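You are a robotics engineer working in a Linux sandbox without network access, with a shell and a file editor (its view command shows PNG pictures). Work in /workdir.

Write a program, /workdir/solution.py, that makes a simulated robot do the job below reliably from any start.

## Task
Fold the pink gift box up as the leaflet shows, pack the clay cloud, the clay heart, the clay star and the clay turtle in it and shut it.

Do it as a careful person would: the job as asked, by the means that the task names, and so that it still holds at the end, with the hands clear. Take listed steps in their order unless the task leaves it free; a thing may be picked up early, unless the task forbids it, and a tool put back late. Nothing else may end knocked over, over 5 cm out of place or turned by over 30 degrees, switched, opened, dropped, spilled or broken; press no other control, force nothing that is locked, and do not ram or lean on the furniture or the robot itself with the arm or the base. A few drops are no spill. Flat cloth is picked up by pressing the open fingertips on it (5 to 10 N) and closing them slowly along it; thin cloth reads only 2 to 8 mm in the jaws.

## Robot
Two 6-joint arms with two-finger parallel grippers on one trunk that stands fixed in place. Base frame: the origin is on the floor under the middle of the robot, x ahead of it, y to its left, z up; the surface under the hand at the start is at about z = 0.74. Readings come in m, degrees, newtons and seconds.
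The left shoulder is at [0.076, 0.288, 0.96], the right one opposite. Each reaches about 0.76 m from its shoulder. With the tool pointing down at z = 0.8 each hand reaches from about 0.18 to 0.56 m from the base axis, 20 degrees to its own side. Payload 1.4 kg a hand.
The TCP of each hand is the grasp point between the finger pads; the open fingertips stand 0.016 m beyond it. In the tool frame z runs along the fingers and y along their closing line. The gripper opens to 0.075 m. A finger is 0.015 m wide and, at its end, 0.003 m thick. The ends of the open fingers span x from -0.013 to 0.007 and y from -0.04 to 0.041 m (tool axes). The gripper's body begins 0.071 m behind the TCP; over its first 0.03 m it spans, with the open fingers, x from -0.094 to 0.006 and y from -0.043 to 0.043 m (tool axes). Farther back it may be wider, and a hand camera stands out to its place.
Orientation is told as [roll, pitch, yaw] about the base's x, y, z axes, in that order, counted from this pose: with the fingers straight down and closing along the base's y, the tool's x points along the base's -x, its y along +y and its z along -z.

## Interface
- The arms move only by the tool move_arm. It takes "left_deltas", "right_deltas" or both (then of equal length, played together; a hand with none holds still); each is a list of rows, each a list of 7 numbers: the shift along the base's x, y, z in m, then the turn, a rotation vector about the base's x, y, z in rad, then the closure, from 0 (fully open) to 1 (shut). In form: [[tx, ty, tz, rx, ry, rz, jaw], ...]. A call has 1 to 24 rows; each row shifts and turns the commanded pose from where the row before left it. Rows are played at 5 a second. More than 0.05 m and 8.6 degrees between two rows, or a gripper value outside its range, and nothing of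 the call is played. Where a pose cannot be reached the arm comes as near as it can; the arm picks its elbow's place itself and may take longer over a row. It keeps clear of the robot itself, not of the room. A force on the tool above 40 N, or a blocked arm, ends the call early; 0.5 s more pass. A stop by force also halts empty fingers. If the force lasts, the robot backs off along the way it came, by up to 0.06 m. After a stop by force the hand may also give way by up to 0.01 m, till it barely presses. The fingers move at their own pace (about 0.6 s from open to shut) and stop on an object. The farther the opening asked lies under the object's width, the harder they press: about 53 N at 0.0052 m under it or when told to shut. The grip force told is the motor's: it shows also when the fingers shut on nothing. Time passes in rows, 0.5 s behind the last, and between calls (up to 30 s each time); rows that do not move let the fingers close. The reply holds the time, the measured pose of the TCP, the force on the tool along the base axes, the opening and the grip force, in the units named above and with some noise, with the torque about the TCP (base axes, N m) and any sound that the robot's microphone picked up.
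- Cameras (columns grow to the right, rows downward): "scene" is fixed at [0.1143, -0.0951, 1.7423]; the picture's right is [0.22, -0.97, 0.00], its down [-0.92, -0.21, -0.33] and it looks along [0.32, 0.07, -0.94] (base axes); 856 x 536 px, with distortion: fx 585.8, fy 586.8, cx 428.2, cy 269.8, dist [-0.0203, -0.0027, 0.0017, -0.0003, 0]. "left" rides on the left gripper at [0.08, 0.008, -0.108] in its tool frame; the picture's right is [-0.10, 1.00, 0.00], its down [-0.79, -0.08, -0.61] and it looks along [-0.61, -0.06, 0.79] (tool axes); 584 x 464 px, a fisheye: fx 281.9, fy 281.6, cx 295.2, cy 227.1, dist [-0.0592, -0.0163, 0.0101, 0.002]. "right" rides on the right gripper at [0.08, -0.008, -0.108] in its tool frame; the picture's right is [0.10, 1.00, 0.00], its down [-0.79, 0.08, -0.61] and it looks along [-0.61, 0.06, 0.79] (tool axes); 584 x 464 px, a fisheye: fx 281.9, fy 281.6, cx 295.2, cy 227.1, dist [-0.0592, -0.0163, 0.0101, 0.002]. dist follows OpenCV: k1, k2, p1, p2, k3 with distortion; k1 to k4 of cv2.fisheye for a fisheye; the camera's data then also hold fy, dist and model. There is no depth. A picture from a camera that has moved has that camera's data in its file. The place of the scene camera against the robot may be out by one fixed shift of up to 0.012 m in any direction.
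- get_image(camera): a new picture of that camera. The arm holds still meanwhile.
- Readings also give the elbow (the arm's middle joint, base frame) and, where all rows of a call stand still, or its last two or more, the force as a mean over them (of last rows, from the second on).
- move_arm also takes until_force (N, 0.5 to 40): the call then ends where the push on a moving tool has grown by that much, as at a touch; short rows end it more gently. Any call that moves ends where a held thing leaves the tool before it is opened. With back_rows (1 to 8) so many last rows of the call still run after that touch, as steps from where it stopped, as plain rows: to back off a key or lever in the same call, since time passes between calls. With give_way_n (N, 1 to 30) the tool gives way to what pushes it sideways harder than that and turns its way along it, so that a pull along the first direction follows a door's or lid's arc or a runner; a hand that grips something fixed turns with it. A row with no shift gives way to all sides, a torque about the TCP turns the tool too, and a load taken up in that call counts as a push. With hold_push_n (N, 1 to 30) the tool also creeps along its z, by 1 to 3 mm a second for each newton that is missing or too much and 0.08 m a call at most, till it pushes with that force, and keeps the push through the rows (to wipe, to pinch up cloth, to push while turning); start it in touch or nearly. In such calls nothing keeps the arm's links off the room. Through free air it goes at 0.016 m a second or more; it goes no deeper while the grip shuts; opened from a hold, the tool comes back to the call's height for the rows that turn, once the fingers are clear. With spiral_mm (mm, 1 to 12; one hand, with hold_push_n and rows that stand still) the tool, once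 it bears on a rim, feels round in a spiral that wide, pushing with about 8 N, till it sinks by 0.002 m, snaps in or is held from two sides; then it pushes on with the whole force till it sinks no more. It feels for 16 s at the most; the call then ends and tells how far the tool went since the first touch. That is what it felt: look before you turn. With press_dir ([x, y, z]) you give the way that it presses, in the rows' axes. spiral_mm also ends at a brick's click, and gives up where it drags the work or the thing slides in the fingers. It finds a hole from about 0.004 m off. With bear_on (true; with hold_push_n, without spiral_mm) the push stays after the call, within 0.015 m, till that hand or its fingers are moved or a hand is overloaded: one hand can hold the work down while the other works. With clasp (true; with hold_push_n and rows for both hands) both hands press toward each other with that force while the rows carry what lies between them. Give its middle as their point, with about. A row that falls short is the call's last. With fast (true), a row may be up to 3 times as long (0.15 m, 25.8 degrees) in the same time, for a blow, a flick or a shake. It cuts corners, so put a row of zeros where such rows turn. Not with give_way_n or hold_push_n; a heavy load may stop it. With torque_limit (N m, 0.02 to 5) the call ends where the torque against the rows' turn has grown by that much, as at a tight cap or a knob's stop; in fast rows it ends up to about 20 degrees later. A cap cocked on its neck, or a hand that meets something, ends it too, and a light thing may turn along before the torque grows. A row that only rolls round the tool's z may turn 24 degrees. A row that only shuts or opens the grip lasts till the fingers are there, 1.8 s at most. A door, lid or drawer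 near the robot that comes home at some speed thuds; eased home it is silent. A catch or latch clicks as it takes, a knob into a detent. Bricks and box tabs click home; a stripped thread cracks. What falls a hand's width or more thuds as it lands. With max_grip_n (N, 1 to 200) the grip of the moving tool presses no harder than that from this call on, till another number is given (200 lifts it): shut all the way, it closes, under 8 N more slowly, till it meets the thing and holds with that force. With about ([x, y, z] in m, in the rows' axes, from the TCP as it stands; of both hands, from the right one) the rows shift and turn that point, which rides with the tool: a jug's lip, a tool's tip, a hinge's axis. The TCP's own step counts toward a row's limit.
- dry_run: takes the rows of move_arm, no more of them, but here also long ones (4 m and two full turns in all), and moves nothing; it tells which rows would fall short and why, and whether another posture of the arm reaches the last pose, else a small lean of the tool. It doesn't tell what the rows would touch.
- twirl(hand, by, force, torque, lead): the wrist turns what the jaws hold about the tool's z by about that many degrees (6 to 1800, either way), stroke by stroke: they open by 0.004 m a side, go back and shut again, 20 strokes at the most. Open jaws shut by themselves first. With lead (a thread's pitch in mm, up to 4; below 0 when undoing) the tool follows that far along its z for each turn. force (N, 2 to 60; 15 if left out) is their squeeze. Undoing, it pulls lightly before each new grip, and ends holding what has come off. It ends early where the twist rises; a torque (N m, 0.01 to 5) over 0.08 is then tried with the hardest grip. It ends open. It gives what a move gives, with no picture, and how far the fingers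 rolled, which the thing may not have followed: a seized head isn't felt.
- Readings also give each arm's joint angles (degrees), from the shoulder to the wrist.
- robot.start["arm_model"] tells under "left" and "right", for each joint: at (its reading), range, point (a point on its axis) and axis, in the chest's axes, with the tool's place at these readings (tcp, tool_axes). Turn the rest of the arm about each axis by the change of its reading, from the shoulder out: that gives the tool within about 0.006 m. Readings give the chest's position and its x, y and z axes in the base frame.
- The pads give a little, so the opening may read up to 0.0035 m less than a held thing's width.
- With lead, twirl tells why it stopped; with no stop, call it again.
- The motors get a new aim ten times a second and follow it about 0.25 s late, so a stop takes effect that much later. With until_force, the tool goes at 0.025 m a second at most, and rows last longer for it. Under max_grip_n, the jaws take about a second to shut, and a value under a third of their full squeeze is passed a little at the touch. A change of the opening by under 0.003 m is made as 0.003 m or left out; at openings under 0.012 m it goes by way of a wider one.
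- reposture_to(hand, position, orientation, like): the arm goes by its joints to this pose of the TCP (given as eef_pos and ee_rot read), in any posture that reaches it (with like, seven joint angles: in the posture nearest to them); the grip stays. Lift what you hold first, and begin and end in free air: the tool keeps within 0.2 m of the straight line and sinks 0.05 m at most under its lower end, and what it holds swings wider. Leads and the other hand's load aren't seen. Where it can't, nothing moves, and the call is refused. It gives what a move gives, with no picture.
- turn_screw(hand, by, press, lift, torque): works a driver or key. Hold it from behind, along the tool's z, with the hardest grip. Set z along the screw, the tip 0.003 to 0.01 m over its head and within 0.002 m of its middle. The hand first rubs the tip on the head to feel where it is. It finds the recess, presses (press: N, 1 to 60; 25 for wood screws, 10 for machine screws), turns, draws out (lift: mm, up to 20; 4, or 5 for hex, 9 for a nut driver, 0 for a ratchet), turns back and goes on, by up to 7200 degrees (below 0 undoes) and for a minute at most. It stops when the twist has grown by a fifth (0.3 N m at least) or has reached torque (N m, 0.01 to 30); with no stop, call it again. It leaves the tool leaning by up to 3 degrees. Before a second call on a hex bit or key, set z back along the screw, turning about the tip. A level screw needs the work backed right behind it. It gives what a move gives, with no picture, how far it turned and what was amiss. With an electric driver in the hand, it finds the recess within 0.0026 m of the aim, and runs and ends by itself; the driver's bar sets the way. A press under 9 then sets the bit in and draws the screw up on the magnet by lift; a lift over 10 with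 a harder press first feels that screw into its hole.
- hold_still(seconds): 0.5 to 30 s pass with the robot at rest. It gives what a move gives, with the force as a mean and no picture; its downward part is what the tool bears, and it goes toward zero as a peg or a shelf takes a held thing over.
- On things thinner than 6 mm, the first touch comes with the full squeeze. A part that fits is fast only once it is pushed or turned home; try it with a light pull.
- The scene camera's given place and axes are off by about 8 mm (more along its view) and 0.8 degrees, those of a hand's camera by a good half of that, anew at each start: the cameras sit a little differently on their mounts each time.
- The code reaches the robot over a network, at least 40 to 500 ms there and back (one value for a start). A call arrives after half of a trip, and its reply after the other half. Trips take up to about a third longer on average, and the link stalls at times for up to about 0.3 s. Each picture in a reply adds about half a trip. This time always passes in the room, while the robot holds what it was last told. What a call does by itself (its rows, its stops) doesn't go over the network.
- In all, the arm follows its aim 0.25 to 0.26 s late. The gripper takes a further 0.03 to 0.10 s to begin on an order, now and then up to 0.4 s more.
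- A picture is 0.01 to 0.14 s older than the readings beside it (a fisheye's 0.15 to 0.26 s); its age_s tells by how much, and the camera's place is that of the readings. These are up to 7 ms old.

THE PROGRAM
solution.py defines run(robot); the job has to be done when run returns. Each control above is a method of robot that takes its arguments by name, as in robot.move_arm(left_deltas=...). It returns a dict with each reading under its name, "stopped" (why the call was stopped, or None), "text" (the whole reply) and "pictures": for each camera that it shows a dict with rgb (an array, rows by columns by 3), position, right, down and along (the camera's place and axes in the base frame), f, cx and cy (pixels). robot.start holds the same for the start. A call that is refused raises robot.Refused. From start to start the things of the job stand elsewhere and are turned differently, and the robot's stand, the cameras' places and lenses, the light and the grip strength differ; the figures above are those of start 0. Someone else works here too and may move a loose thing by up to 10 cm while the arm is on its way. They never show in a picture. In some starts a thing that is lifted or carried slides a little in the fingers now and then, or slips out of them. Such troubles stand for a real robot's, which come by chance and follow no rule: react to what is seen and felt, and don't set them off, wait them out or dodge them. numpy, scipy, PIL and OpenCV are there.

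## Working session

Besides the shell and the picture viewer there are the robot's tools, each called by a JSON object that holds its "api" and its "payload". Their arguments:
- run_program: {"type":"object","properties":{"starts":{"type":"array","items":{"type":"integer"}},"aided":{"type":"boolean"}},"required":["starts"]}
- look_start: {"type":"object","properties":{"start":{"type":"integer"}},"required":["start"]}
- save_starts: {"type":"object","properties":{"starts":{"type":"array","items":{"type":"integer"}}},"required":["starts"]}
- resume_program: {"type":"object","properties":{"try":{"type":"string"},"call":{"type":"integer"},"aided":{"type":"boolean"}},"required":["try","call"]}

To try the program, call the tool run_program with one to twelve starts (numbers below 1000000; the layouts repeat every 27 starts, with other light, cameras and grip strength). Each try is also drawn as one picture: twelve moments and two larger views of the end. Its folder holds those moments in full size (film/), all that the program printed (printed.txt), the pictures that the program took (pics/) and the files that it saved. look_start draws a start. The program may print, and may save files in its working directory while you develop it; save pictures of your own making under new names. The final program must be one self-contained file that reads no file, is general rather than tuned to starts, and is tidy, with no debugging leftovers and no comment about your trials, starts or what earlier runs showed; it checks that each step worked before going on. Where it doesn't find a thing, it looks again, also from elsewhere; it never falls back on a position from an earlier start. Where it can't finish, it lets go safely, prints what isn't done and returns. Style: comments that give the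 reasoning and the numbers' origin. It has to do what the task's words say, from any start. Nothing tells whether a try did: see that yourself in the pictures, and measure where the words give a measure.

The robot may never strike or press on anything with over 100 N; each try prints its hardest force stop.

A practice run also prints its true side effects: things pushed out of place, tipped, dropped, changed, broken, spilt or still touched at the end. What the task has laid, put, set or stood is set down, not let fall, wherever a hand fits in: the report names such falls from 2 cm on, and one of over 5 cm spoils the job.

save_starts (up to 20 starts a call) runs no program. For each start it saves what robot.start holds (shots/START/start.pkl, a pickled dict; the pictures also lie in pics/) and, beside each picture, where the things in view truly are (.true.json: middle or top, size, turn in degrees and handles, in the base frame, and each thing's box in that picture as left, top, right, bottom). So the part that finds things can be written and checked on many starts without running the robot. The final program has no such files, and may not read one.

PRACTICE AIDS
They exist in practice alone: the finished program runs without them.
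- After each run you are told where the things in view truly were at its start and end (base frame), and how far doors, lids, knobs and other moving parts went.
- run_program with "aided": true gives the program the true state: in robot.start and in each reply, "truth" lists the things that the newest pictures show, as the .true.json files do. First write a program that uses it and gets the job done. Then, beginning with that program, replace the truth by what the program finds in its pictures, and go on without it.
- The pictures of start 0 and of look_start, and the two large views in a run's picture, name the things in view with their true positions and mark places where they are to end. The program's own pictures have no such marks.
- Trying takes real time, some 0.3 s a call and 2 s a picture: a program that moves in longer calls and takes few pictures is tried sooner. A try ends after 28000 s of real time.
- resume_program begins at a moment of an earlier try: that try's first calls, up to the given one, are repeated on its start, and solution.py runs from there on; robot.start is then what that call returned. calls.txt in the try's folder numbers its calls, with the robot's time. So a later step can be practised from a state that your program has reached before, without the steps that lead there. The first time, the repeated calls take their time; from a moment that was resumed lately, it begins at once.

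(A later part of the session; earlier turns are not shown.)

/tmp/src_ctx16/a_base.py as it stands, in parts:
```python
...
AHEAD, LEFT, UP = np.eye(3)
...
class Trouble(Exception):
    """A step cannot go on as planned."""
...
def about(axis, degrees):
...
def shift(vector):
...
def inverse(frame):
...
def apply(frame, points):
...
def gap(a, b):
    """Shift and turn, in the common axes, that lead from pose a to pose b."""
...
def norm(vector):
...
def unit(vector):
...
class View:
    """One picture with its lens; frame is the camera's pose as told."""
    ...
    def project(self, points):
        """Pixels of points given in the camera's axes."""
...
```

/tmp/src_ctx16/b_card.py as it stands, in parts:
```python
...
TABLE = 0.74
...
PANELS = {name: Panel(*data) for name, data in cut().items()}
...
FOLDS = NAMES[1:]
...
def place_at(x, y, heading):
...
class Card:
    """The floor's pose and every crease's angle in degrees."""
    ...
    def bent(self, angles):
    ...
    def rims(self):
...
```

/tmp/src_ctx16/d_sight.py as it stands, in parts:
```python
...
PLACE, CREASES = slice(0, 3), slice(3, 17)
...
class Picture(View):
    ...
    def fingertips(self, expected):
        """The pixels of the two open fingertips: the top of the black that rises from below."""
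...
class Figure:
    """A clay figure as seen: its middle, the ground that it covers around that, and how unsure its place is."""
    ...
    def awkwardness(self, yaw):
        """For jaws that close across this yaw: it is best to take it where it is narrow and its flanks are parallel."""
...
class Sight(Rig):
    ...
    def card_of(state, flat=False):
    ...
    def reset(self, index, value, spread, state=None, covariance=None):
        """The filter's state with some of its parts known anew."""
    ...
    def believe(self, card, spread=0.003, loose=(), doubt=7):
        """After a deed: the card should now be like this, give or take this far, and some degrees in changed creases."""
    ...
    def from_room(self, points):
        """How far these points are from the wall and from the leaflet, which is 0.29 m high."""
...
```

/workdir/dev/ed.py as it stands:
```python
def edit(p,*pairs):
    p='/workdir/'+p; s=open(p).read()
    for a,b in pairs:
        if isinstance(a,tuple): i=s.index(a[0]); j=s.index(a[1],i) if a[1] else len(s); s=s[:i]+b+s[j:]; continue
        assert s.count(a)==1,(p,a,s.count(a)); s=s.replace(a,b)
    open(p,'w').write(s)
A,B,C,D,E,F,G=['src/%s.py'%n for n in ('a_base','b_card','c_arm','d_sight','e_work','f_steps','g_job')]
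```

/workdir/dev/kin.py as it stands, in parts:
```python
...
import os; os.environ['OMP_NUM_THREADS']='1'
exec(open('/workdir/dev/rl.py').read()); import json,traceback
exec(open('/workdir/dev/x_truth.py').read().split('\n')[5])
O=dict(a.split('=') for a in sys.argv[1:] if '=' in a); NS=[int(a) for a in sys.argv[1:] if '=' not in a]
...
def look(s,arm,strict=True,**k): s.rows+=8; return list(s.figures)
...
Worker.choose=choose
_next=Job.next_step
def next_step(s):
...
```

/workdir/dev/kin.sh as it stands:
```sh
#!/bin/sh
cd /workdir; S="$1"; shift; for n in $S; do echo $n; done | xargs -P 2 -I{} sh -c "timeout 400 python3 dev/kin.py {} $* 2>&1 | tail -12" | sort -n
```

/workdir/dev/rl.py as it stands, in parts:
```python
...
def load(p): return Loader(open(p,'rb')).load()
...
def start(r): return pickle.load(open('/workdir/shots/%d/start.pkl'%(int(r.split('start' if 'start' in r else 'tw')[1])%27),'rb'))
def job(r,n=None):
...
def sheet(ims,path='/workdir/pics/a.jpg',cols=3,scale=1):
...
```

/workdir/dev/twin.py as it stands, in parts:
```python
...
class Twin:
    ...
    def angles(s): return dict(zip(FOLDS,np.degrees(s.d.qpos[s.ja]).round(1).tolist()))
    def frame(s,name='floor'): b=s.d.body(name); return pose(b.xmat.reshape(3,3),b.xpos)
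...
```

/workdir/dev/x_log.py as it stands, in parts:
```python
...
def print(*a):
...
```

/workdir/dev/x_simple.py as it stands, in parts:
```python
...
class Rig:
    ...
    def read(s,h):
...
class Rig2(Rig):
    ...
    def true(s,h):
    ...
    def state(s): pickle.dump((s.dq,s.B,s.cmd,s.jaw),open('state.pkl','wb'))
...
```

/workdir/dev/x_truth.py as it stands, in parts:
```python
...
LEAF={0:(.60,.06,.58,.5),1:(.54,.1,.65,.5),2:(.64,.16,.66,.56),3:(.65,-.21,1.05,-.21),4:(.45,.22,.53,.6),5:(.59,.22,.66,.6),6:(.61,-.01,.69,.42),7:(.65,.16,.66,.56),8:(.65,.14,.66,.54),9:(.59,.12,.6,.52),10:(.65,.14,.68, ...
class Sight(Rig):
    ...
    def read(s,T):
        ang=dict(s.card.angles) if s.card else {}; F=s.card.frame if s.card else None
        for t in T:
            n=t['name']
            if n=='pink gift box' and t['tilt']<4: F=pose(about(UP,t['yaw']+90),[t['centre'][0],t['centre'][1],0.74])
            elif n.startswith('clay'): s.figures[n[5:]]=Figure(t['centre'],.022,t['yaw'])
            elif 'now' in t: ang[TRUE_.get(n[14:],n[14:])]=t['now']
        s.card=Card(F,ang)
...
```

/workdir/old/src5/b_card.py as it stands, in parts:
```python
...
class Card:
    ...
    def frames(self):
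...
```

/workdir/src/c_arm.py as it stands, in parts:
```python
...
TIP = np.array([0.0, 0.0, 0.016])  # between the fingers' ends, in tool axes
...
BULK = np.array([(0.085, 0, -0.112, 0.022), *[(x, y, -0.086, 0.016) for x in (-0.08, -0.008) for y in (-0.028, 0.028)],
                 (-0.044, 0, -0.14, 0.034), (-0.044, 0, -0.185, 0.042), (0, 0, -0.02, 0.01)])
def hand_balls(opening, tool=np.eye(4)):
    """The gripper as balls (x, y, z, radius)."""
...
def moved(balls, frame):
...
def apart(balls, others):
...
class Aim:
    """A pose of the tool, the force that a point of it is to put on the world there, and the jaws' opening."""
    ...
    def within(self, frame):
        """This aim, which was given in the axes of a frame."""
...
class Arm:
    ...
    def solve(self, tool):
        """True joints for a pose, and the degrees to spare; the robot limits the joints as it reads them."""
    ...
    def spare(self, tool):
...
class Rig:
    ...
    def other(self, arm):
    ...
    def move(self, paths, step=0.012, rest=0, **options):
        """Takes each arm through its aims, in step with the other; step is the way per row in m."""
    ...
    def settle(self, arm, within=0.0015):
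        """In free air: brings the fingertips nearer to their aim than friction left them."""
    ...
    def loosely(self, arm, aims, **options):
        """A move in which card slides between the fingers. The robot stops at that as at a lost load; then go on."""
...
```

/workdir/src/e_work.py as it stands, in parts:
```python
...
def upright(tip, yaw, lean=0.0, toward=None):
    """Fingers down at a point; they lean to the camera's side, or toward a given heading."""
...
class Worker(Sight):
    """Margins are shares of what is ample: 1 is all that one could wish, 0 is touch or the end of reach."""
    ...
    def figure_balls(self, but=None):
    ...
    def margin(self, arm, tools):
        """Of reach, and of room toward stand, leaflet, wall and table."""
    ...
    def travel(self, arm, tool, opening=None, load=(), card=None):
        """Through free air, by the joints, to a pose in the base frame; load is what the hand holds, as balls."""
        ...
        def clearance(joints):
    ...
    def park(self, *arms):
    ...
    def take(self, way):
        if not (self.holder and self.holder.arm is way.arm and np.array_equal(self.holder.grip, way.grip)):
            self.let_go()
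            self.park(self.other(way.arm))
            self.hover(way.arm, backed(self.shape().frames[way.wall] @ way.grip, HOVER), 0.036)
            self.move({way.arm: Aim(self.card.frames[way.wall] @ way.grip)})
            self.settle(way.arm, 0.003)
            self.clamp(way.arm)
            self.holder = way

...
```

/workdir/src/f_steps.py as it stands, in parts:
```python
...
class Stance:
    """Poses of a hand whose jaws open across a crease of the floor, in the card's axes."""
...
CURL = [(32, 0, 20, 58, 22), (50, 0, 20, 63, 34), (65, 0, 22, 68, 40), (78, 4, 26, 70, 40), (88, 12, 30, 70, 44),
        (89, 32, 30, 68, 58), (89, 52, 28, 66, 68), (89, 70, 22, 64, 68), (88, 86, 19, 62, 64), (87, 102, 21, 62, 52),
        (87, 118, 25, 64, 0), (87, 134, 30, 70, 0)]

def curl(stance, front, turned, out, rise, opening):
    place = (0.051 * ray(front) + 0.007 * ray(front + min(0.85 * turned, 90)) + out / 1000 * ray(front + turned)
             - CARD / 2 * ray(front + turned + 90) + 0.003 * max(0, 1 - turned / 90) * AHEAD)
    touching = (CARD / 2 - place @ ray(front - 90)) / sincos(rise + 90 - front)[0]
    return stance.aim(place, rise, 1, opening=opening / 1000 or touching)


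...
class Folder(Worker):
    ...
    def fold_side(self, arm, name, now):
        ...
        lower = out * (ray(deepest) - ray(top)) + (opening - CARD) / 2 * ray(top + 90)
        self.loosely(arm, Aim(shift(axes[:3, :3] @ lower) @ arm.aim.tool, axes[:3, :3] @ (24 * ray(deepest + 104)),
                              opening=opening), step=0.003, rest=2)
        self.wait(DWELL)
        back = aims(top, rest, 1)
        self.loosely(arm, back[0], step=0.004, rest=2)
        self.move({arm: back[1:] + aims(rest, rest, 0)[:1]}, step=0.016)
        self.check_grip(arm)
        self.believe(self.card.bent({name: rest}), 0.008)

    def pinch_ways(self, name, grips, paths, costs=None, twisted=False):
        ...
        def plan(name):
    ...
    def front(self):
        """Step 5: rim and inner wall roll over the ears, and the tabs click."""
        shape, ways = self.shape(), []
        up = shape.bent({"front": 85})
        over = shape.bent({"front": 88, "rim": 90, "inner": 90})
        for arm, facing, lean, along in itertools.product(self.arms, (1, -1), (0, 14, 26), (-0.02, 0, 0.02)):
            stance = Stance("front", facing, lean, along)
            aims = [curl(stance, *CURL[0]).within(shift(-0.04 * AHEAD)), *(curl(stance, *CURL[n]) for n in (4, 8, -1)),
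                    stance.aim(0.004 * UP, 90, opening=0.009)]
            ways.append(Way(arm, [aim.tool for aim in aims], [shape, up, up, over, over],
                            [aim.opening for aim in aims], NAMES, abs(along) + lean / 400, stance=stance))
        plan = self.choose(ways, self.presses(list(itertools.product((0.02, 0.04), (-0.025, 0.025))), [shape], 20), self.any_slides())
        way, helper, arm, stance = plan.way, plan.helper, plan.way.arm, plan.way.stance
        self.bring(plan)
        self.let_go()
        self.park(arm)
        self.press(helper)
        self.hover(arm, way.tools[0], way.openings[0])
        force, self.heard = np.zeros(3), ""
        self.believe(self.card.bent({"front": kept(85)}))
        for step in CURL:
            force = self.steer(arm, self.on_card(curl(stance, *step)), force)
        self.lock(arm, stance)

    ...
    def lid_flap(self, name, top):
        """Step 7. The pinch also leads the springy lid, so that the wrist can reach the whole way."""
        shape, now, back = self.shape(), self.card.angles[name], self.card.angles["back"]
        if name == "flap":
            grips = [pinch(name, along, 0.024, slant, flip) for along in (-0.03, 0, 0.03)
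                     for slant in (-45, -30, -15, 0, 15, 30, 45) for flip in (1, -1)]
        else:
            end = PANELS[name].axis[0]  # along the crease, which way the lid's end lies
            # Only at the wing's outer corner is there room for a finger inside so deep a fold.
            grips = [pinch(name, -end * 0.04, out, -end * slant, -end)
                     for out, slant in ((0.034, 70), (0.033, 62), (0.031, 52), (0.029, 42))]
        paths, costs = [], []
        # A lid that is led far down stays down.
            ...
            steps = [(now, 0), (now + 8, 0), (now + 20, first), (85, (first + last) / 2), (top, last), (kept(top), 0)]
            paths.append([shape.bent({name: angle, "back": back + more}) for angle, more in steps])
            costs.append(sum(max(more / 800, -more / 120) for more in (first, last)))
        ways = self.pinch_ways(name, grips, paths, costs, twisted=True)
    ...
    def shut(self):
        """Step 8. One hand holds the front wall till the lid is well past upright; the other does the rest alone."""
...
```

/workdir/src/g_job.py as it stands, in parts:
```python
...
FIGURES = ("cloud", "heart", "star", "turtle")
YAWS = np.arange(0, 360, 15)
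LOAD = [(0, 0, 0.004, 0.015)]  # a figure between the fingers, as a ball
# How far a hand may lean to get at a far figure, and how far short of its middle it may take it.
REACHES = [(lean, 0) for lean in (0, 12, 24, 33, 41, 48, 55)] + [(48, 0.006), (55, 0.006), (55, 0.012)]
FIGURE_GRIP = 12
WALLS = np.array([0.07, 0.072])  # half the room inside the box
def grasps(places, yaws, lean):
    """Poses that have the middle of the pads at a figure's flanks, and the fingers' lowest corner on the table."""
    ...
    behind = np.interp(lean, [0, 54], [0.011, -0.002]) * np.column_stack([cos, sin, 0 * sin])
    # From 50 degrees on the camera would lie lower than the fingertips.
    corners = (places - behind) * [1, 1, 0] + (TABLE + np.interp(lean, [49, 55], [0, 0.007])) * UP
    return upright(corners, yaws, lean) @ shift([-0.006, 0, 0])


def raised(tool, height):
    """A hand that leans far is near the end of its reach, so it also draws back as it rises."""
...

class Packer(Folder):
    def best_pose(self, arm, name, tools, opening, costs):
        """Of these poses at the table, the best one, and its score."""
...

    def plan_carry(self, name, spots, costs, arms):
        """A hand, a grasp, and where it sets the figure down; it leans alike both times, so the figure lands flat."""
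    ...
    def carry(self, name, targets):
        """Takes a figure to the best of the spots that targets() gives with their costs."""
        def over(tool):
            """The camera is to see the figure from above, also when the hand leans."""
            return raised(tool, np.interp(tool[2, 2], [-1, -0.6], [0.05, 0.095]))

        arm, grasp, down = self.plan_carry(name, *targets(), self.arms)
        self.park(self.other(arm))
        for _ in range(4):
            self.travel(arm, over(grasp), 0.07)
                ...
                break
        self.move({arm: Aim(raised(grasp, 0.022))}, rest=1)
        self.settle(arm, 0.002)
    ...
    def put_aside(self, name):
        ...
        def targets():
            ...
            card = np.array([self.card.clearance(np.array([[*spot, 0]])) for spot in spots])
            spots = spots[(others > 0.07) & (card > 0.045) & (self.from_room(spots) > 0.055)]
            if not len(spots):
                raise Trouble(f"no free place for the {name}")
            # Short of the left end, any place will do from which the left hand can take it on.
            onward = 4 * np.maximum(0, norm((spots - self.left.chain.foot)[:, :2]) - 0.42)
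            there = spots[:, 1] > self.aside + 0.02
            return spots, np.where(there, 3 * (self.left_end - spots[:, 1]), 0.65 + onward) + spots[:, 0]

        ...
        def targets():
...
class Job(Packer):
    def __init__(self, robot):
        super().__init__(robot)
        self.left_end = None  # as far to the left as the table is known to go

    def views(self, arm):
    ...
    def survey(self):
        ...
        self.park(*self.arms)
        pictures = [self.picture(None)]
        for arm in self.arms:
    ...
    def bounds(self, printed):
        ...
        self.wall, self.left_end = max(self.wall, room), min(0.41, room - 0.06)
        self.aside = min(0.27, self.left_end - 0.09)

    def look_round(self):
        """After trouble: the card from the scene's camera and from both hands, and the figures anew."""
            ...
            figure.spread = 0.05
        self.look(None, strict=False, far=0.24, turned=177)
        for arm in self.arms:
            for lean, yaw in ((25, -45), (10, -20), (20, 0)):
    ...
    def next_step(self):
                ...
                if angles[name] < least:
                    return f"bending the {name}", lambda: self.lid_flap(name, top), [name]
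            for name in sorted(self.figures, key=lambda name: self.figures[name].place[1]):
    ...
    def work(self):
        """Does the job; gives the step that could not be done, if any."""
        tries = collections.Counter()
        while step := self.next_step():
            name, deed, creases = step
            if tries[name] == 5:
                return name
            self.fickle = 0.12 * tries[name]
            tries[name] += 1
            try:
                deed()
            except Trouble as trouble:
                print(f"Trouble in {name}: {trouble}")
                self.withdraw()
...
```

```bash
cd /workdir; cat > /tmp/t2.py <<'E'
import sys; sys.argv=['x']
exec(open('/workdir/dev/kin.py').read().split('_p=print')[0])
S=job('057_start5',510); S.robot=types.SimpleNamespace(Refused=KeyError); S.rows=0
seen=collections.Counter()
_jm=Worker.joint_margin
def jm(s,ways,shapes,frame):
    m=_jm(s,ways,shapes,frame)
    if len(ways)==2:
        why=[]
        for number,shape in enumerate(shapes):
            arms=[w.arm.balls(w.arm.solve(frame@w.tools[number%len(w.tools)])[0],hand_balls(w.openings[number%len(w.tools)])) for w in ways]
            for k,balls in enumerate(arms):
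                stout=moved(balls[balls[:,3]>.0095],inverse(frame)); stout[:,3]-=.009*(stout[:,3]<.013)
                c=[shape.clearance(stout[i:i+1]) for i in range(len(stout))]; i=np.argmin(c)
                why.append((c[i]/.012,number,k,'card r=%.3f'%stout[i,3])); why.append(((s.from_room(balls[:,:3])-balls[:,3]).min()/.02,number,k,'room'))
            why.append(((apart(*arms)-.01)/.04,number,'arms'))
        w=min(why,key=lambda w:w[0]); seen[(round(w[0],1),*w[1:])]+=1
        if sum(seen.values())>150: raise KeyboardInterrupt
    return m
Worker.joint_margin=jm
try: S.lid_flap('left wing',158)
except (Trouble,KeyboardInterrupt): pass
print(seen.most_common(12))
E
python /tmp/t2.py
```

```text
[((np.float64(-0.4), 5, 0, 'card r=0.016'), 75), ((np.float64(-0.7), 5, 0, 'card r=0.016'), 48), ((np.float64(-0.5), 5, 0, 'card r=0.016'), 26), ((np.float64(-0.5), 5, 'arms'), 1), ((np.float64(-0.2), 5, 0, 'card r=0.016'), 1)]
```

```bash
cd /workdir; cat > /tmp/e.py <<'E'
exec(open('/workdir/dev/ed.py').read())
edit(F,("""            paths.append([shape.bent({name: angle, "back": back + more}) for angle, more in steps])
""","""            # Deep in a wing's fold the hand's body brushes the flat flap, which gives way.
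            paths.append([shape.bent({"flap": shape.angles["flap"] - 25 * (angle == top), name: angle, "back": back + more})
                          for angle, more in steps])
"""))
E
python /tmp/e.py;  python dev/kin.py 5 job=057_start5:510 stop=pack v=1; ls runs/057_start5/*.pkl
```

```text
5 ok 9s robot 180s belewi:0.64@0.46,0.03,-116 beriwi:0.40@0.54,0.03,154 befl:0.08@0.48,-0.09,-86
runs/057_start5/job437.pkl
runs/057_start5/job483.pkl
runs/057_start5/job510.pkl
runs/057_start5/job530.pkl
runs/057_start5/job570.pkl
runs/057_start5/job607.pkl
runs/057_start5/log.pkl
```

```bash
cd /workdir; cat > /tmp/t3.py <<'E'
exec(open('/workdir/dev/rl.py').read()); import json
exec(open('/workdir/dev/x_truth.py').read().split('\n')[5])
ims=[]
for N in range(27):
    T={t['name']:t for f in glob.glob(f'/workdir/shots/{N}/pics/*.true.json') for t in json.load(open(f))['things']}; b=T['pink gift box']
    im=np.full((300,330,3),255,'uint8'); px=lambda p:(int(165-p[1]*330),int(315-p[0]*330))
    c=Card(place_at(*b['centre'][:2],b['yaw']+90))
    for n,P in PANELS.items(): cv2.fillPoly(im,[np.array([px(q) for q in apply(c.frames[n],np.column_stack([P.outline,0*P.outline[:,0]]))])],(200,180,240) if n!='floor' else (150,120,220))
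    for s in(1,-1):
        for r in(.56,.64): cv2.circle(im,px((.06,.3*s)),int(r*330),(200,200,200),1)
    a,b2=np.array(LEAF[N]).reshape(2,2); cv2.line(im,px(a),px(b2),(0,0,0),2)
    txt=[]
    for k,col in zip(FIGURES,((230,160,60),(0,0,230),(0,200,230),(0,160,0))):
        p=np.array(T['clay '+k]['centre'][:2]); cv2.circle(im,px(p),7,col,-1); r=min(norm(p-[.06,.3*s]) for s in(1,-1))
        if r>.55: txt.append('%s %.3f'%(k,r))
    cv2.putText(im,str(N),(3,16),0,.6,(0,0,0),2); cv2.putText(im,' '.join(txt),(3,295),0,.42,(0,0,0),1); cv2.rectangle(im,(0,0),(329,299),(0,0,0)); ims.append(im)
sheet(ims,cols=6,scale=1)
E
python /tmp/t3.py
```

```text
(no output)
```

View /workdir/pics/a.jpg

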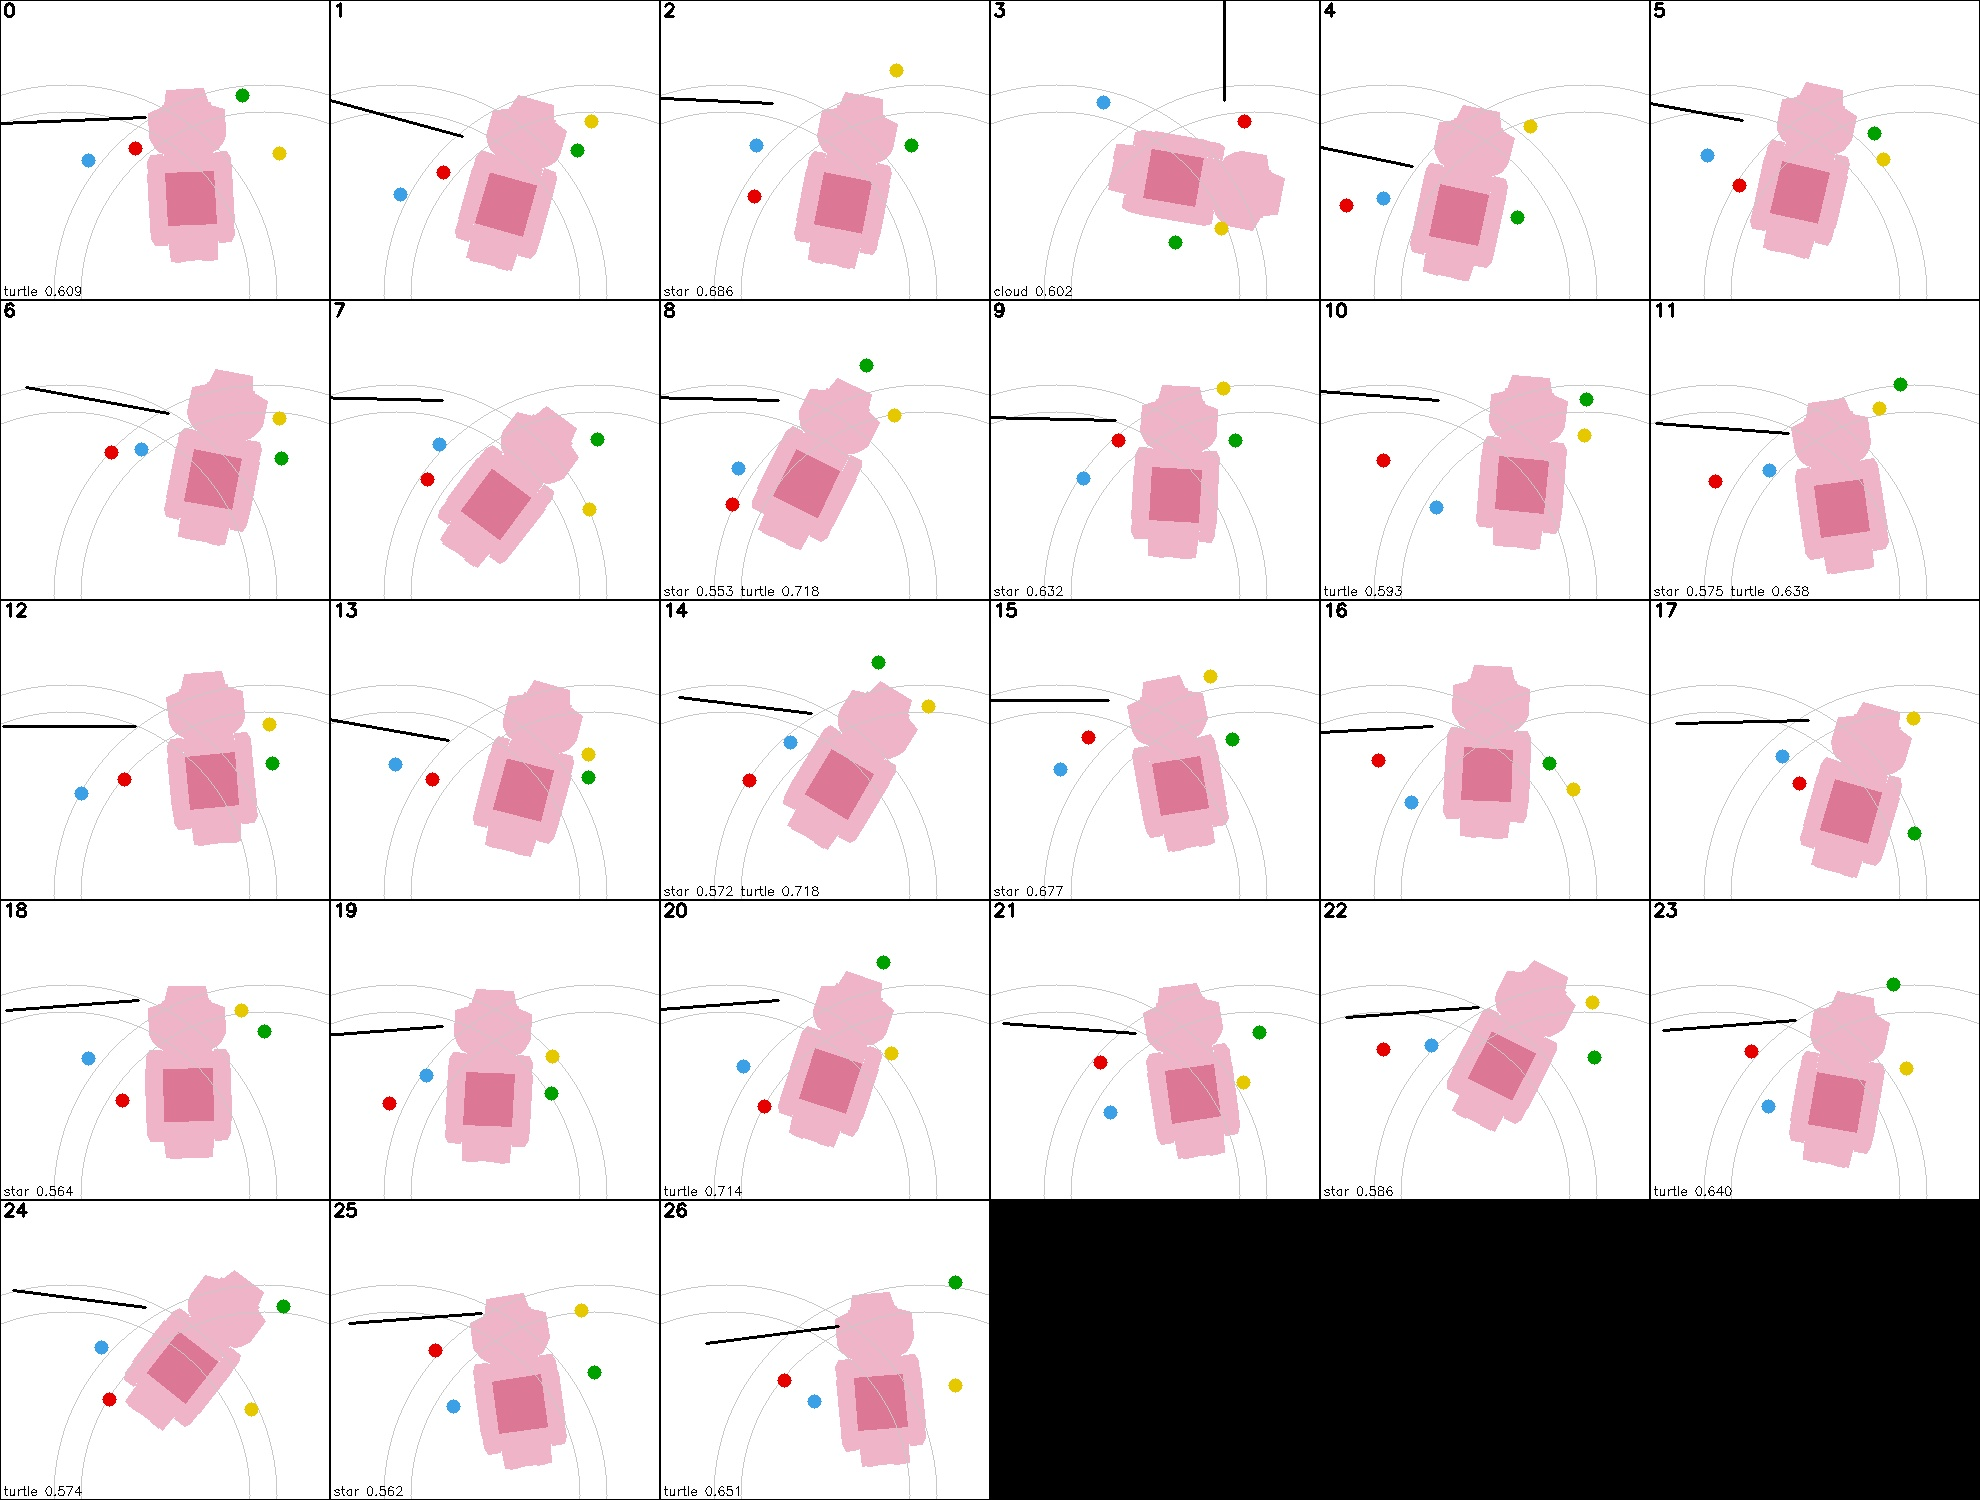

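```bash
cd /workdir; cat > /tmp/t4.py <<'E'
exec(open('/workdir/dev/rl.py').read())
S=job('057_start5',510); a=S.right; a.offsets*=0
for z in (0,.018,.06):
    out=[]
    for lean in (0,12,18,24,33,41,48,55,60):
        rs=np.arange(.45,.76,.002); T=upright(np.column_stack([.06+rs,-.3+0*rs,TABLE+z+0*rs]),0*rs,lean)@shift([-.006,0,0]); sp=a.spare(T)
        out.append('%d: %.3f/%.3f'%(lean,rs[sp>0].max(),rs[sp>6].max()))
    print(z,*out)
for lean in (48,55,58,60,63): print(lean,(apply(upright([0,0,.018],0,lean)@shift([-.006,0,0]),BULK[0,:3])[2]-BULK[0,3])*1e3)
E
python /tmp/t4.py; for r in runs/03[89]* runs/04[0-8]*; do echo $r $(grep -c . $r/log.txt) $(grep -h "Trouble" $r/log.txt | cut -c12-70 | tr '\n' '|'); done 2>/dev/null | cut -c1-330
```

```text
0 0: 0.480/0.474 12: 0.534/0.528 18: 0.562/0.554 24: 0.588/0.582 33: 0.628/0.622 41: 0.662/0.654 48: 0.688/0.682 55: 0.712/0.704 60: 0.726/0.720
0.018 0: 0.478/0.472 12: 0.532/0.526 18: 0.560/0.552 24: 0.588/0.580 33: 0.628/0.620 41: 0.662/0.654 48: 0.688/0.682 55: 0.712/0.706 60: 0.728/0.720
0.06 0: 0.472/0.466 12: 0.526/0.518 18: 0.554/0.546 24: 0.582/0.574 33: 0.622/0.616 41: 0.658/0.650 48: 0.686/0.680 55: 0.712/0.706 60: 0.728/0.722
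48 22.9402764012197
55 4.704772354103534
58 -3.166133774507446
60 -8.41600689897063
63 -16.278731444219055
runs/038_start0 221 putting the cloud aside: stopped in row 10 (left hand): the|putting the star aside: the star is not in the right hand|putting the star aside: the star is not in the right hand|putting the star aside: the star is not in the right hand|putting the star aside: the star is not in the right hand|putting the star a
runs/038_start11 70 putting the heart aside: stopped in row 7 (left hand): the |putting the star aside: the star is not in the right hand|putting the star aside: the star is not in the right hand|putting the star aside: the star is not in the right hand|putting the star aside: the star is not in the right hand|putting the star a
runs/038_start14 162 putting the heart aside: stopped in row 10 (left hand): the|putting the turtle aside: no way to carry the turtle|putting the turtle aside: no way to carry the turtle|putting the turtle aside: no way to carry the turtle|putting the turtle aside: no way to carry the turtle|putting the turtle aside: no way to c
runs/038_start22 211 putting the cloud aside: stopped in row 13 (left hand): the|putting the cloud aside: stopped in row 5 (left hand): the |putting the star aside: the star is not in the right hand|putting the star aside: stopped in row 4 (right hand): the |putting the turtle aside: the turtle is not in the right ha|putting the
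runs/038_start26 298 putting the heart aside: stopped in row 13 (left hand): the|putting the star aside: the star is not in the right hand|putting the star aside: the star is not in the right hand|raising the first side: the card is not where it was seen|raising the first side: the card is not where it was seen|raising the first
runs/038_start5 62 putting the star aside: the star is not in the right hand|putting the star aside: the star is not in the right hand|putting the star aside: the star is not in the right hand|putting the star aside: the star is not in the right hand|putting the star aside: the star is not in the right hand|
runs/039_start0 114 putting the turtle aside: the turtle is not in the right ha|raising the first side: right hand out of reach, approached|raising the first side: the card is not where it was seen|raising the first side: the card is not where it was seen|raising the first side: stopped in row 1 (left hand): the a|raising the fi
runs/039_start11 57 putting the star aside: the star is not in the right hand|putting the star aside: the star is not in the right hand|putting the star aside: the star is not in the right hand|putting the star aside: the star is not in the right hand|putting the star aside: the star is not in the right hand|
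runs/039_start14 66 putting the cloud aside: stopped in row 20 (left hand): the|putting the turtle aside: the turtle is not in the right ha|putting the turtle aside: no way to carry the turtle|putting the turtle aside: no way to carry the turtle|putting the turtle aside: no way to carry the turtle|putting the turtle aside: no wa
runs/039_start19 63 putting the star aside: the star is not in the left hand|putting the star aside: the star is not in the left hand|putting the star aside: the star is not in the left hand|putting the star aside: the star is not in the left hand|putting the star aside: the star is not in the left hand|
runs/039_start26 62 putting the turtle aside: stopped in row 3 (left hand): the|putting the turtle aside: stopped in row 3 (left hand): the|
runs/039_start5 100 putting the turtle aside: the turtle is not in the right ha|raising the first side: left hand out of reach, approached |raising the first side: stopped in row 15 (right hand): the|raising the first side: the card is not where it was seen|raising the first side: the card is not where it was seen|raising the fi
runs/040_start5 44 raising the first side: the left side has slipped off the f|raising the first side: stopped in row 9 (right hand): the |raising the first side: stopped in row 9 (right hand): the |
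runs/041_start5 5
runs/042_start5 28 raising the first side: the left side has slipped off the f|raising the first side: the left hand has no hold of the ca|
runs/043_start5 33 raising the first side: the blank has slipped off the finge|raising the right side: the right hand has no hold of the c|
runs/044_start5 29 raising the first side: the blank has slipped off the finge|raising the first side: the left hand has no hold of the ca|
runs/045_start5 30 raising the right side: the right hand has no hold of the c|raising the right side: the right hand has no hold of the c|
runs/046_start5 44 raising the right side: the right hand has no hold of the c|raising the right side: the right hand has no hold of the c|
runs/047_start5 23 raising the right side: the left hand has no hold of the ca|raising the right side: left hand out of reach, approached |
runs/048_start5 91 rolling the front over: the tabs have not clicked|rolling the front over: the inner wall is not rolled in|
```

```bash
cd /workdir; cat > /tmp/t5.py <<'E'
exec(open('/workdir/dev/rl.py').read())
ims=[]
for N in (3,8,14,20,2,15,26,17,4,24,7,10):
    v=View(start('start%d'%N)['pictures']['scene']); X,Y=np.meshgrid(np.arange(.95,.05,-.003),np.arange(.7,-.7,-.003),indexing='ij')
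    P=v.project(apply(inverse(v.frame),np.stack([X,Y,0*X+TABLE],-1).reshape(-1,3))).reshape(*X.shape,2).astype('float32')
    im=cv2.remap(v.rgb[...,::-1].copy(),P,None,cv2.INTER_LINEAR)
    for y in(.4,-.4): cv2.line(im,(int((.7-y)/.003),0),(int((.7-y)/.003),300),(0,255,0))
    cv2.putText(im,str(N),(3,16),0,.6,(0,255,255),2); ims.append(im)
sheet(ims,cols=4)
E
python /tmp/t5.py
```

```text
(no output)
```

View /workdir/pics/a.jpg

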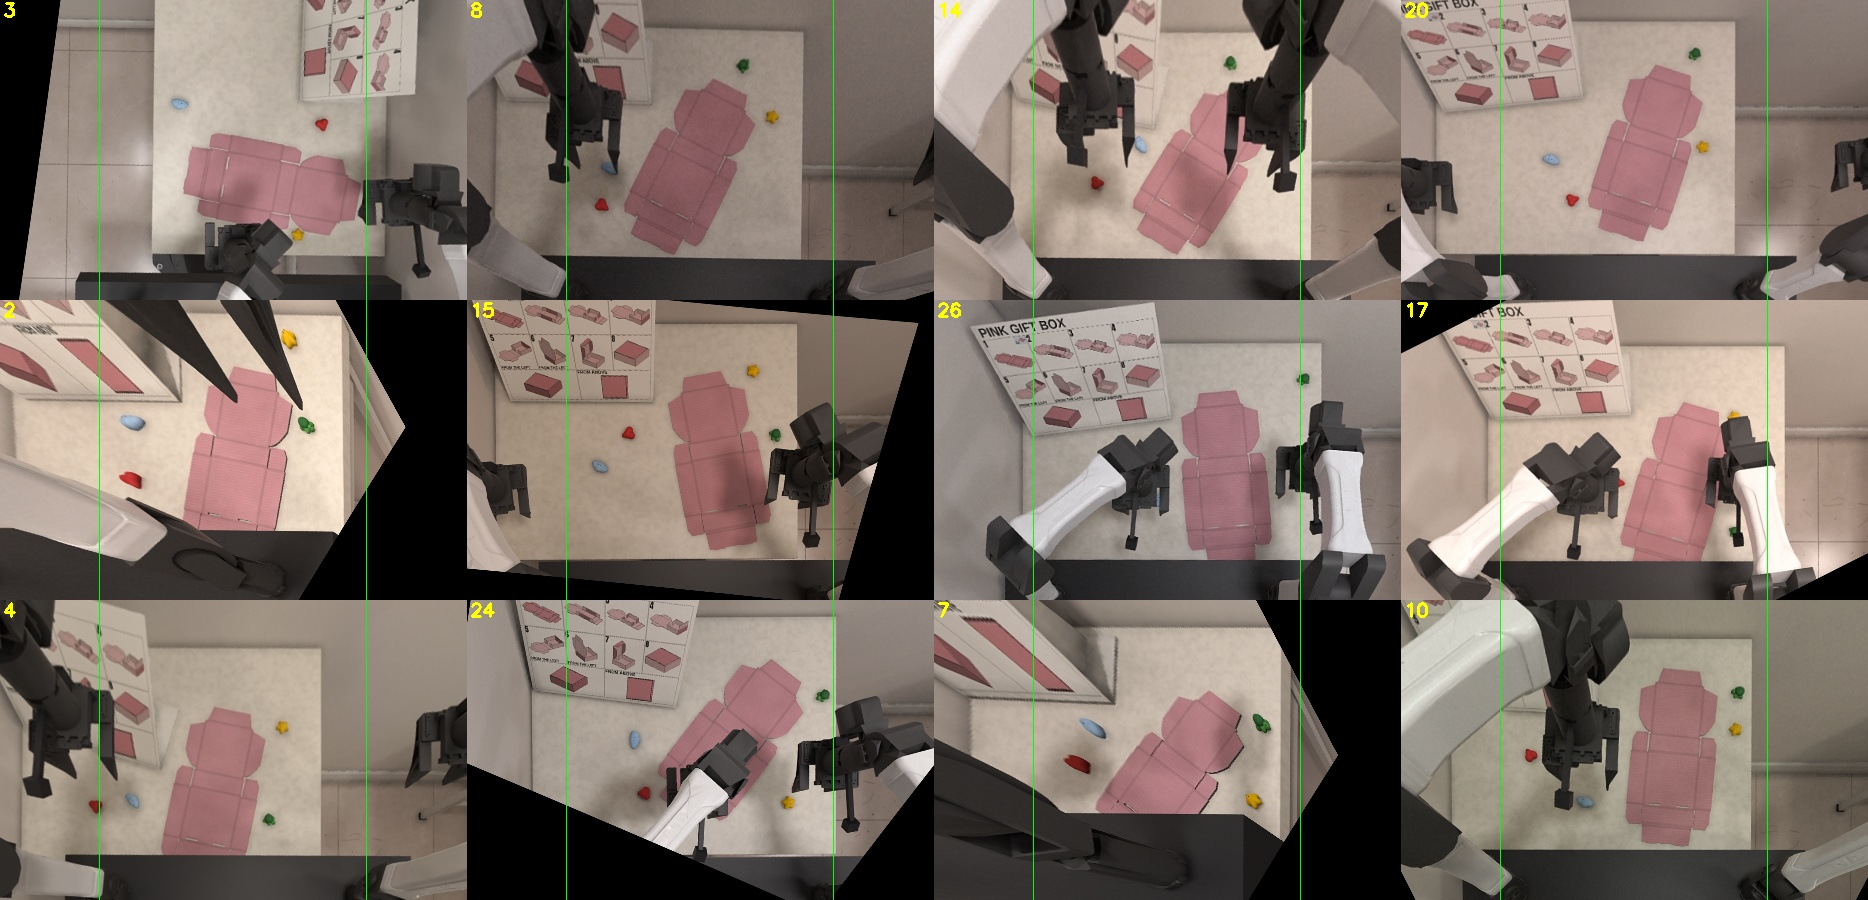

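```bash
cd /workdir; cat > /tmp/e.py <<'E'
exec(open('/workdir/dev/ed.py').read())
edit(G,(("# How far a hand may lean","FIGURE_GRIP"),"""LEANS = (0, 8, 16)  # a dome squirts out of jaws that lean more
"""),
("""    # From 50 degrees on the camera would lie lower than the fingertips.
    corners = (places - behind) * [1, 1, 0] + (TABLE + np.interp(lean, [49, 55], [0, 0.007])) * UP
    return upright(corners, yaws, lean) @ shift([-0.006, 0, 0])
""","""    return upright((places - behind) * [1, 1, 0] + TABLE * UP, yaws, lean) @ shift([-0.006, 0, 0])
"""),
("""class Packer(Folder):
""","""def over(tool):
    \"\"\"The camera is to see the figure from above, also when the hand leans.\"\"\"
    return raised(tool, np.interp(tool[2, 2], [-1, -0.6], [0.05, 0.095]))


class Packer(Folder):
"""),
(("    def plan_carry(","        self.move({arm: Aim(raised(grasp, 0.022))}, rest=1)"),'''    def plan_drag(self, name):
        """A hand, its pose with the fingertips on the figure's far flank, and the way to pull."""
        place, others = self.figures[name].place, self.figure_balls(name)
        arm = min(self.arms, key=lambda arm: norm((place - arm.chain.foot)[:2]))
        out = np.degrees(np.arctan2(*(place - arm.chain.foot)[1::-1]))
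        pulls = []
        for angle, length in itertools.product(range(-60, 61, 10), np.arange(0.04, 0.3, 0.02)):
            end = place - length * about(UP, out + angle) @ AHEAD
            path = np.column_stack([np.linspace(place, end, 12)[1:], np.full(11, Figure.radius)])
            if self.right_end < end[1] < self.wall - 0.04 and end[0] > 0.24:
                crowded = max(0, -self.card.clearance(path)) + max(0, -apart(path, others)) \\
                    + 0.2 * max(0, 0.02 - apart(path[-1:], others))
                pulls.append((6 * max(0.44, norm((end - arm.chain.foot)[:2])) + abs(angle) / 250 + length + 90 * crowded
                              + self.fickle * self.chance.random(), angle, length))
        _, angle, length = min(pulls, default=(0, 0, 0.04))
        # At the very end of reach the camera would touch the table first, unless the hand rolls.
        leans, rolls, shares, beyond = np.array(list(itertools.product(
            range(12, 66, 4), (0, -25, 25, -50, 50), (0, 0.5, 1), (0.022, 0.014, 0.008, 0.003, -0.002)))).T
        pull, headings = -length * about(UP, out + angle) @ AHEAD, out + shares * angle
        tips = place - beyond[:, None] * unit(pull)
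        tools = upright(tips, headings + rolls, leans, headings + 180) @ shift([-0.006, 0, 0])
        costs = 40 * (0.022 - beyond) + np.abs(rolls) / 200 + leans / 150 + (1 - shares) * abs(angle) / 200
        costs += 9 * (self.margin(arm, shift(pull) @ raised(tools, 0.01)) < 0.1)
        tool = self.best_pose(arm, name, tools, 0.014, costs)[1]
        if tool is None:
            raise Trouble(f"no way to reach the {name}")
        return arm, tool, pull

    def look_at(self, name, plan, opening):
        """Goes over the figure as plan(arms) tells, looks, and follows it if it is elsewhere; gives the last plan."""
        arm, tool, more = plan(self.arms)
        self.park(self.other(arm))
        for _ in range(4):
            self.travel(arm, over(tool), opening)
            self.figures[name].spread = 0.05
            if name not in self.look(arm, strict=False):
                raise Trouble(f"the {name} is not where it was seen")
            arm, tool, more = plan([arm])
            if norm(gap(over(tool), arm.tool) * [1, 1, 1, 0.03, 0.03, 0.03]) < 0.03:
                return arm, tool, more
        raise Trouble(f"the {name} does not stay where it was seen")

    def drag(self, name):
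        """Rakes a figure nearer. Two fingertips a little apart keep it between them; a rolled hand uses them shut."""
        arm, tool, pull = self.look_at(name, lambda arms: self.plan_drag(name), 0.045)
        self.move({arm: Aim(raised(tool, 0.028), opening=0.014 * (abs(tool[2, 1]) < 0.1))}, rest=1)
        self.settle(arm, 0.002)
        self.loosely(arm, [Aim(shift(0.015 * UP) @ tool), Aim(tool, -2.5 * UP)], step=0.006, rest=2)
        pulling = 1.5 * unit(pull) - 2.5 * UP
        self.loosely(arm, [Aim(tool, pulling), Aim(shift(pull) @ tool, pulling)], step=0.008)
        self.figures[name].place[:2] += pull[:2]
        self.figures[name].spread = 0.05
        end = shift(pull) @ tool
        self.loosely(arm, [Aim(shift(0.03 * UP) @ end), Aim(over(end), opening=0.045)])
        self.believe(self.card, 0.005)
        self.look(arm, strict=False)

    def plan_grasp(self, name, arm, lean):
        figure = self.figures[name]
        turns = np.abs((YAWS - np.degrees(np.arctan2(*-arm.tool[1::-1, 0])) + 180) % 360 - 180) / 900
        costs = [figure.awkwardness(yaw) for yaw in YAWS] + turns + self.fickle * self.chance.random(len(YAWS))
        return self.best_pose(arm, name, grasps(figure.place, YAWS, lean), 0.07, costs)

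    def plan_carry(self, name, spots, costs, arms):
        """A hand, a grasp, and where it sets the figure down; it leans alike both times, so the figure lands flat."""
        places, yaws, plans = np.repeat(spots, len(YAWS[::2]), 0), np.tile(YAWS[::2], len(spots)), []
        for arm, lean in itertools.product(arms, LEANS):
            first, grasp = self.plan_grasp(name, arm, lean)
            if grasp is not None:
                second, down = self.best_pose(arm, name, grasps(places, yaws, lean), 0.048,
                                              np.repeat(costs, len(YAWS[::2])))
                if down is not None:
                    plans.append((first + second - lean / 50, arm, grasp, down))
        if not plans:
            raise Trouble(f"no way to carry the {name}")
        return max(plans, key=lambda plan: plan[0])[1:]

    def carry(self, name, targets):
        """Takes a figure to the best of the spots that targets() gives with their costs."""
        for _ in range(5):
            if max(self.plan_grasp(name, arm, lean)[0] - lean / 50 for arm in self.arms for lean in LEANS) > -0.15:
                break
            self.drag(name)
        arm, grasp, down = self.look_at(name, lambda arms: self.plan_carry(name, *targets(), arms), 0.07)
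'''),
("""        if not (self.holder""" if 0 else """            spots = spots[(others > 0.07) & (card > 0.045) & (self.from_room(spots) > 0.055)]
            if not len(spots):
                raise Trouble(f"no free place for the {name}")
            # Short of the left end, any place will do from which the left hand can take it on.
            onward = 4 * np.maximum(0, norm((spots - self.left.chain.foot)[:, :2]) - 0.42)
            there = spots[:, 1] > self.aside + 0.02
""","""            # Short of the left end, any place will do from which the left hand can take it on; also the box's floor.
            on_floor = (np.abs(apply(inverse(self.card.frame), spots)[:, :2]) < 0.05).all(1)
            spots = spots[(others > 0.062) & ((card > 0.04) | on_floor) & (self.from_room(spots) > 0.055)]
            if not len(spots):
                raise Trouble(f"no free place for the {name}")
            onward = 4 * np.maximum(0, norm((spots - self.left.chain.foot)[:, :2]) - 0.42)
            there = spots[:, 1] > self.aside + 0.02
"""),
("""        self.left_end = None  # as far to the left as the table is known to go
""","""        self.left_end = self.right_end = None  # between these the table is known to bear a figure
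        self.aside = None  # beyond this y a figure is out of the card's way
"""),
("""        self.aside = min(0.27, self.left_end - 0.09)
""","""        self.aside = min(0.27, self.left_end - 0.09)
        self.right_end = min(min(seen) - 0.065, self.card.rims()[:, 1].min() - 0.025)
"""),
("""        self.look(None, strict=False, far=0.24, turned=177)
""","""        # The scene's camera is too far off to tell creases, but it shows where the hands are to look.
        before = self.state.copy(), self.covariance.copy()
        self.look(None, strict=False, far=0.24, turned=177)
        self.state, self.covariance = self.reset(PLACE, self.state[PLACE], [0.015, 0.015, 0.07], *before)
        self.card = self.card_of(self.state, flat=True)
"""),
("""lambda: self.lid_flap(name, top), [name]""","""lambda: self.lid_flap(name, top), [name, "back", "lid"]"""),
("""            if tries[name] == 5:
                return name
            self.fickle = 0.12 * tries[name]
            tries[name] += 1
            try:
                deed()
            except Trouble as trouble:
""","""            if tries[name] >= 7:
                return name
            self.fickle = 0.12 * min(failures[name], 4)
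            tries[name] += 1
            try:
                deed()
            except Trouble as trouble:
                failures[name] += 1
"""),
("""        tries = collections.Counter()
""","""        tries, failures = collections.Counter(), collections.Counter()
"""))
edit(F,("""        self.believe(self.card.bent({name: rest}), 0.008)
""","""        self.believe(self.card.bent({name: rest}), 0.008, [ear for ear in FOLDS if PANELS[ear].parent == name])
"""),
("""def curl(stance""","""# A wall that was rolled over before has sprung back to a hook, which the open jaws take from above.
CURL_AGAIN = [(50, 105, 45, 62, 70), (70, 115, 36, 62, 66), *CURL[-3:]]


def curl(stance"""),
("""        for arm, facing, lean, along in itertools.product(self.arms, (1, -1), (0, 14, 26), (-0.02, 0, 0.02)):
            stance = Stance("front", facing, lean, along)
            aims = [curl(stance, *CURL[0]).within(shift(-0.04 * AHEAD)), *(curl(stance, *CURL[n]) for n in (4, 8, -1)),
""","""        turned = shape.angles["rim"] + shape.angles["inner"]
        steps = CURL if turned < 60 else CURL_AGAIN if turned < 150 else CURL[-1:]
        for arm, facing, lean, along in itertools.product(self.arms, (1, -1), (0, 14, 26), (-0.02, 0, 0.02)):
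            stance = Stance("front", facing, lean, along)
            aims = [curl(stance, *steps[0]).within(shift(-0.04 * AHEAD if turned < 60 else 0.04 * UP)),
                    *(curl(stance, *CURL[n]) for n in (4, 8, -1)),
"""),
("""        for step in CURL:
""","""        for step in steps:
"""))
E
python /tmp/e.py; python - <<'E'
s=open('/workdir/dev/kin.py').read()
s=s.replace("_next=Job.next_step","""_drag=Packer.drag
def drag(s,n):
    a,t,p=s.plan_drag(n); pl=s.figures[n].place; OUT.append('<%s r%.2f l%.0f ro%.0f b%.0f>'%(n[0],norm((pl-a.chain.foot)[:2]),np.degrees(np.arccos(-t[2,2])),np.degrees(np.arcsin(t[2,1])),-1e3*(apply(t,TIP+[.006,0,0])-pl)@unit(p))); _drag(s,n)
Packer.drag=drag
_next=Job.next_step""")
open('/workdir/dev/kin.py','w').write(s)
E
time dev/kin.sh "$(seq 0 26)" stop=first
```

```text
0 ok 2s robot 217s puclas <h r0.49 l48 ro-0 b22> puheas <t r0.61 l40 ro-0 b22> putuas putuas pustas pustas
1 ok 1s robot 163s puheas putuas putuas pustas pustas
2 ok 2s robot 198s puheas puclas <s r0.69 l56 ro-39 b22> pustas pustas putuas putuas
3 LEFT putting the heart aside 2s robot 196s <t r0.29 l44 ro17 b22> putuas pustas pustas <h r0.53 l52 ro-0 b8> puheas puheas [no free place for the heart] puheas [no free place for the heart] puheas [no free place for the heart] puheas [no free place for the heart] puheas [no free place for the heart] puheas
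4 ok 2s robot 101s putuas pustas pustas
5 ok 1s robot 146s puheas putuas putuas pustas pustas
6 ok 2s robot 187s puheas puclas pustas pustas putuas putuas
7 ok 2s robot 190s puheas puclas pustas pustas putuas putuas
8 ok 2s robot 212s puclas <t r0.72 l64 ro-44 b22> <t r0.63 l52 ro-0 b22> <t r0.60 l36 ro-0 b22> putuas putuas <s r0.55 l28 ro-0 b22> pustas pustas
9 ok 2s robot 227s puclas <h r0.51 l52 ro-0 b8> puheas <s r0.63 l44 ro-0 b22> <s r0.55 l28 ro-0 b22> pustas pustas putuas putuas
10 ok 1s robot 170s puclas pustas pustas <t r0.59 l36 ro-0 b22> putuas putuas
11 ok 2s robot 203s puclas <s r0.57 l32 ro-0 b22> pustas pustas <t r0.64 l48 ro-0 b22> putuas putuas
12 ok 2s robot 181s puclas puheas pustas pustas putuas putuas
13 ok 2s robot 146s puheas pustas pustas putuas putuas
14 ok 2s robot 246s puheas <c r0.50 l44 ro-0 b22> puclas <t r0.72 l64 ro-44 b22> <t r0.63 l44 ro-0 b22> putuas putuas <s r0.57 l32 ro-0 b22> pustas pustas
15 ok 2s robot 184s <h r0.49 l40 ro-0 b22> puheas <s r0.68 l56 ro39 b22> pustas pustas putuas putuas
16 ok 2s robot 157s puclas putuas putuas pustas pustas
17 ok 2s robot 194s <c r0.47 l44 ro-0 b22> puclas puheas pustas pustas putuas putuas
18 ok 2s robot 187s puclas puheas <s r0.56 l32 ro-0 b22> pustas pustas putuas putuas
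19 ok 1s robot 174s puclas putuas putuas pustas pustas
20 ok 2s robot 209s puclas puheas <t r0.71 l64 ro-44 b22> <t r0.60 l36 ro-0 b22> putuas putuas pustas pustas
21 ok 2s robot 251s <h r0.42 l44 ro-0 b22> puheas puclas pustas pustas putuas putuas putuas putuas
22 ok 2s robot 189s <c r0.47 l44 ro-0 b22> puclas <s r0.59 l36 ro-0 b22> pustas pustas putuas putuas
23 ok 2s robot 239s <h r0.45 l52 ro-0 b22> puheas puclas <t r0.64 l48 ro-0 b22> putuas putuas pustas pustas pustas
24 ok 2s robot 248s puclas puheas pustas pustas pustas <t r0.57 l32 ro-0 b22> putuas putuas putuas
25 ok 2s robot 210s <h r0.45 l44 ro-0 b22> puheas puclas <s r0.56 l32 ro-0 b22> pustas pustas putuas putuas
26 ok 2s robot 274s puheas puclas pustas pustas <t r0.65 l48 ro-0 b22> putuas putuas putuas putuas putuas
real	0m31.716s
user	1m0.367s
sys	0m1.330s
```

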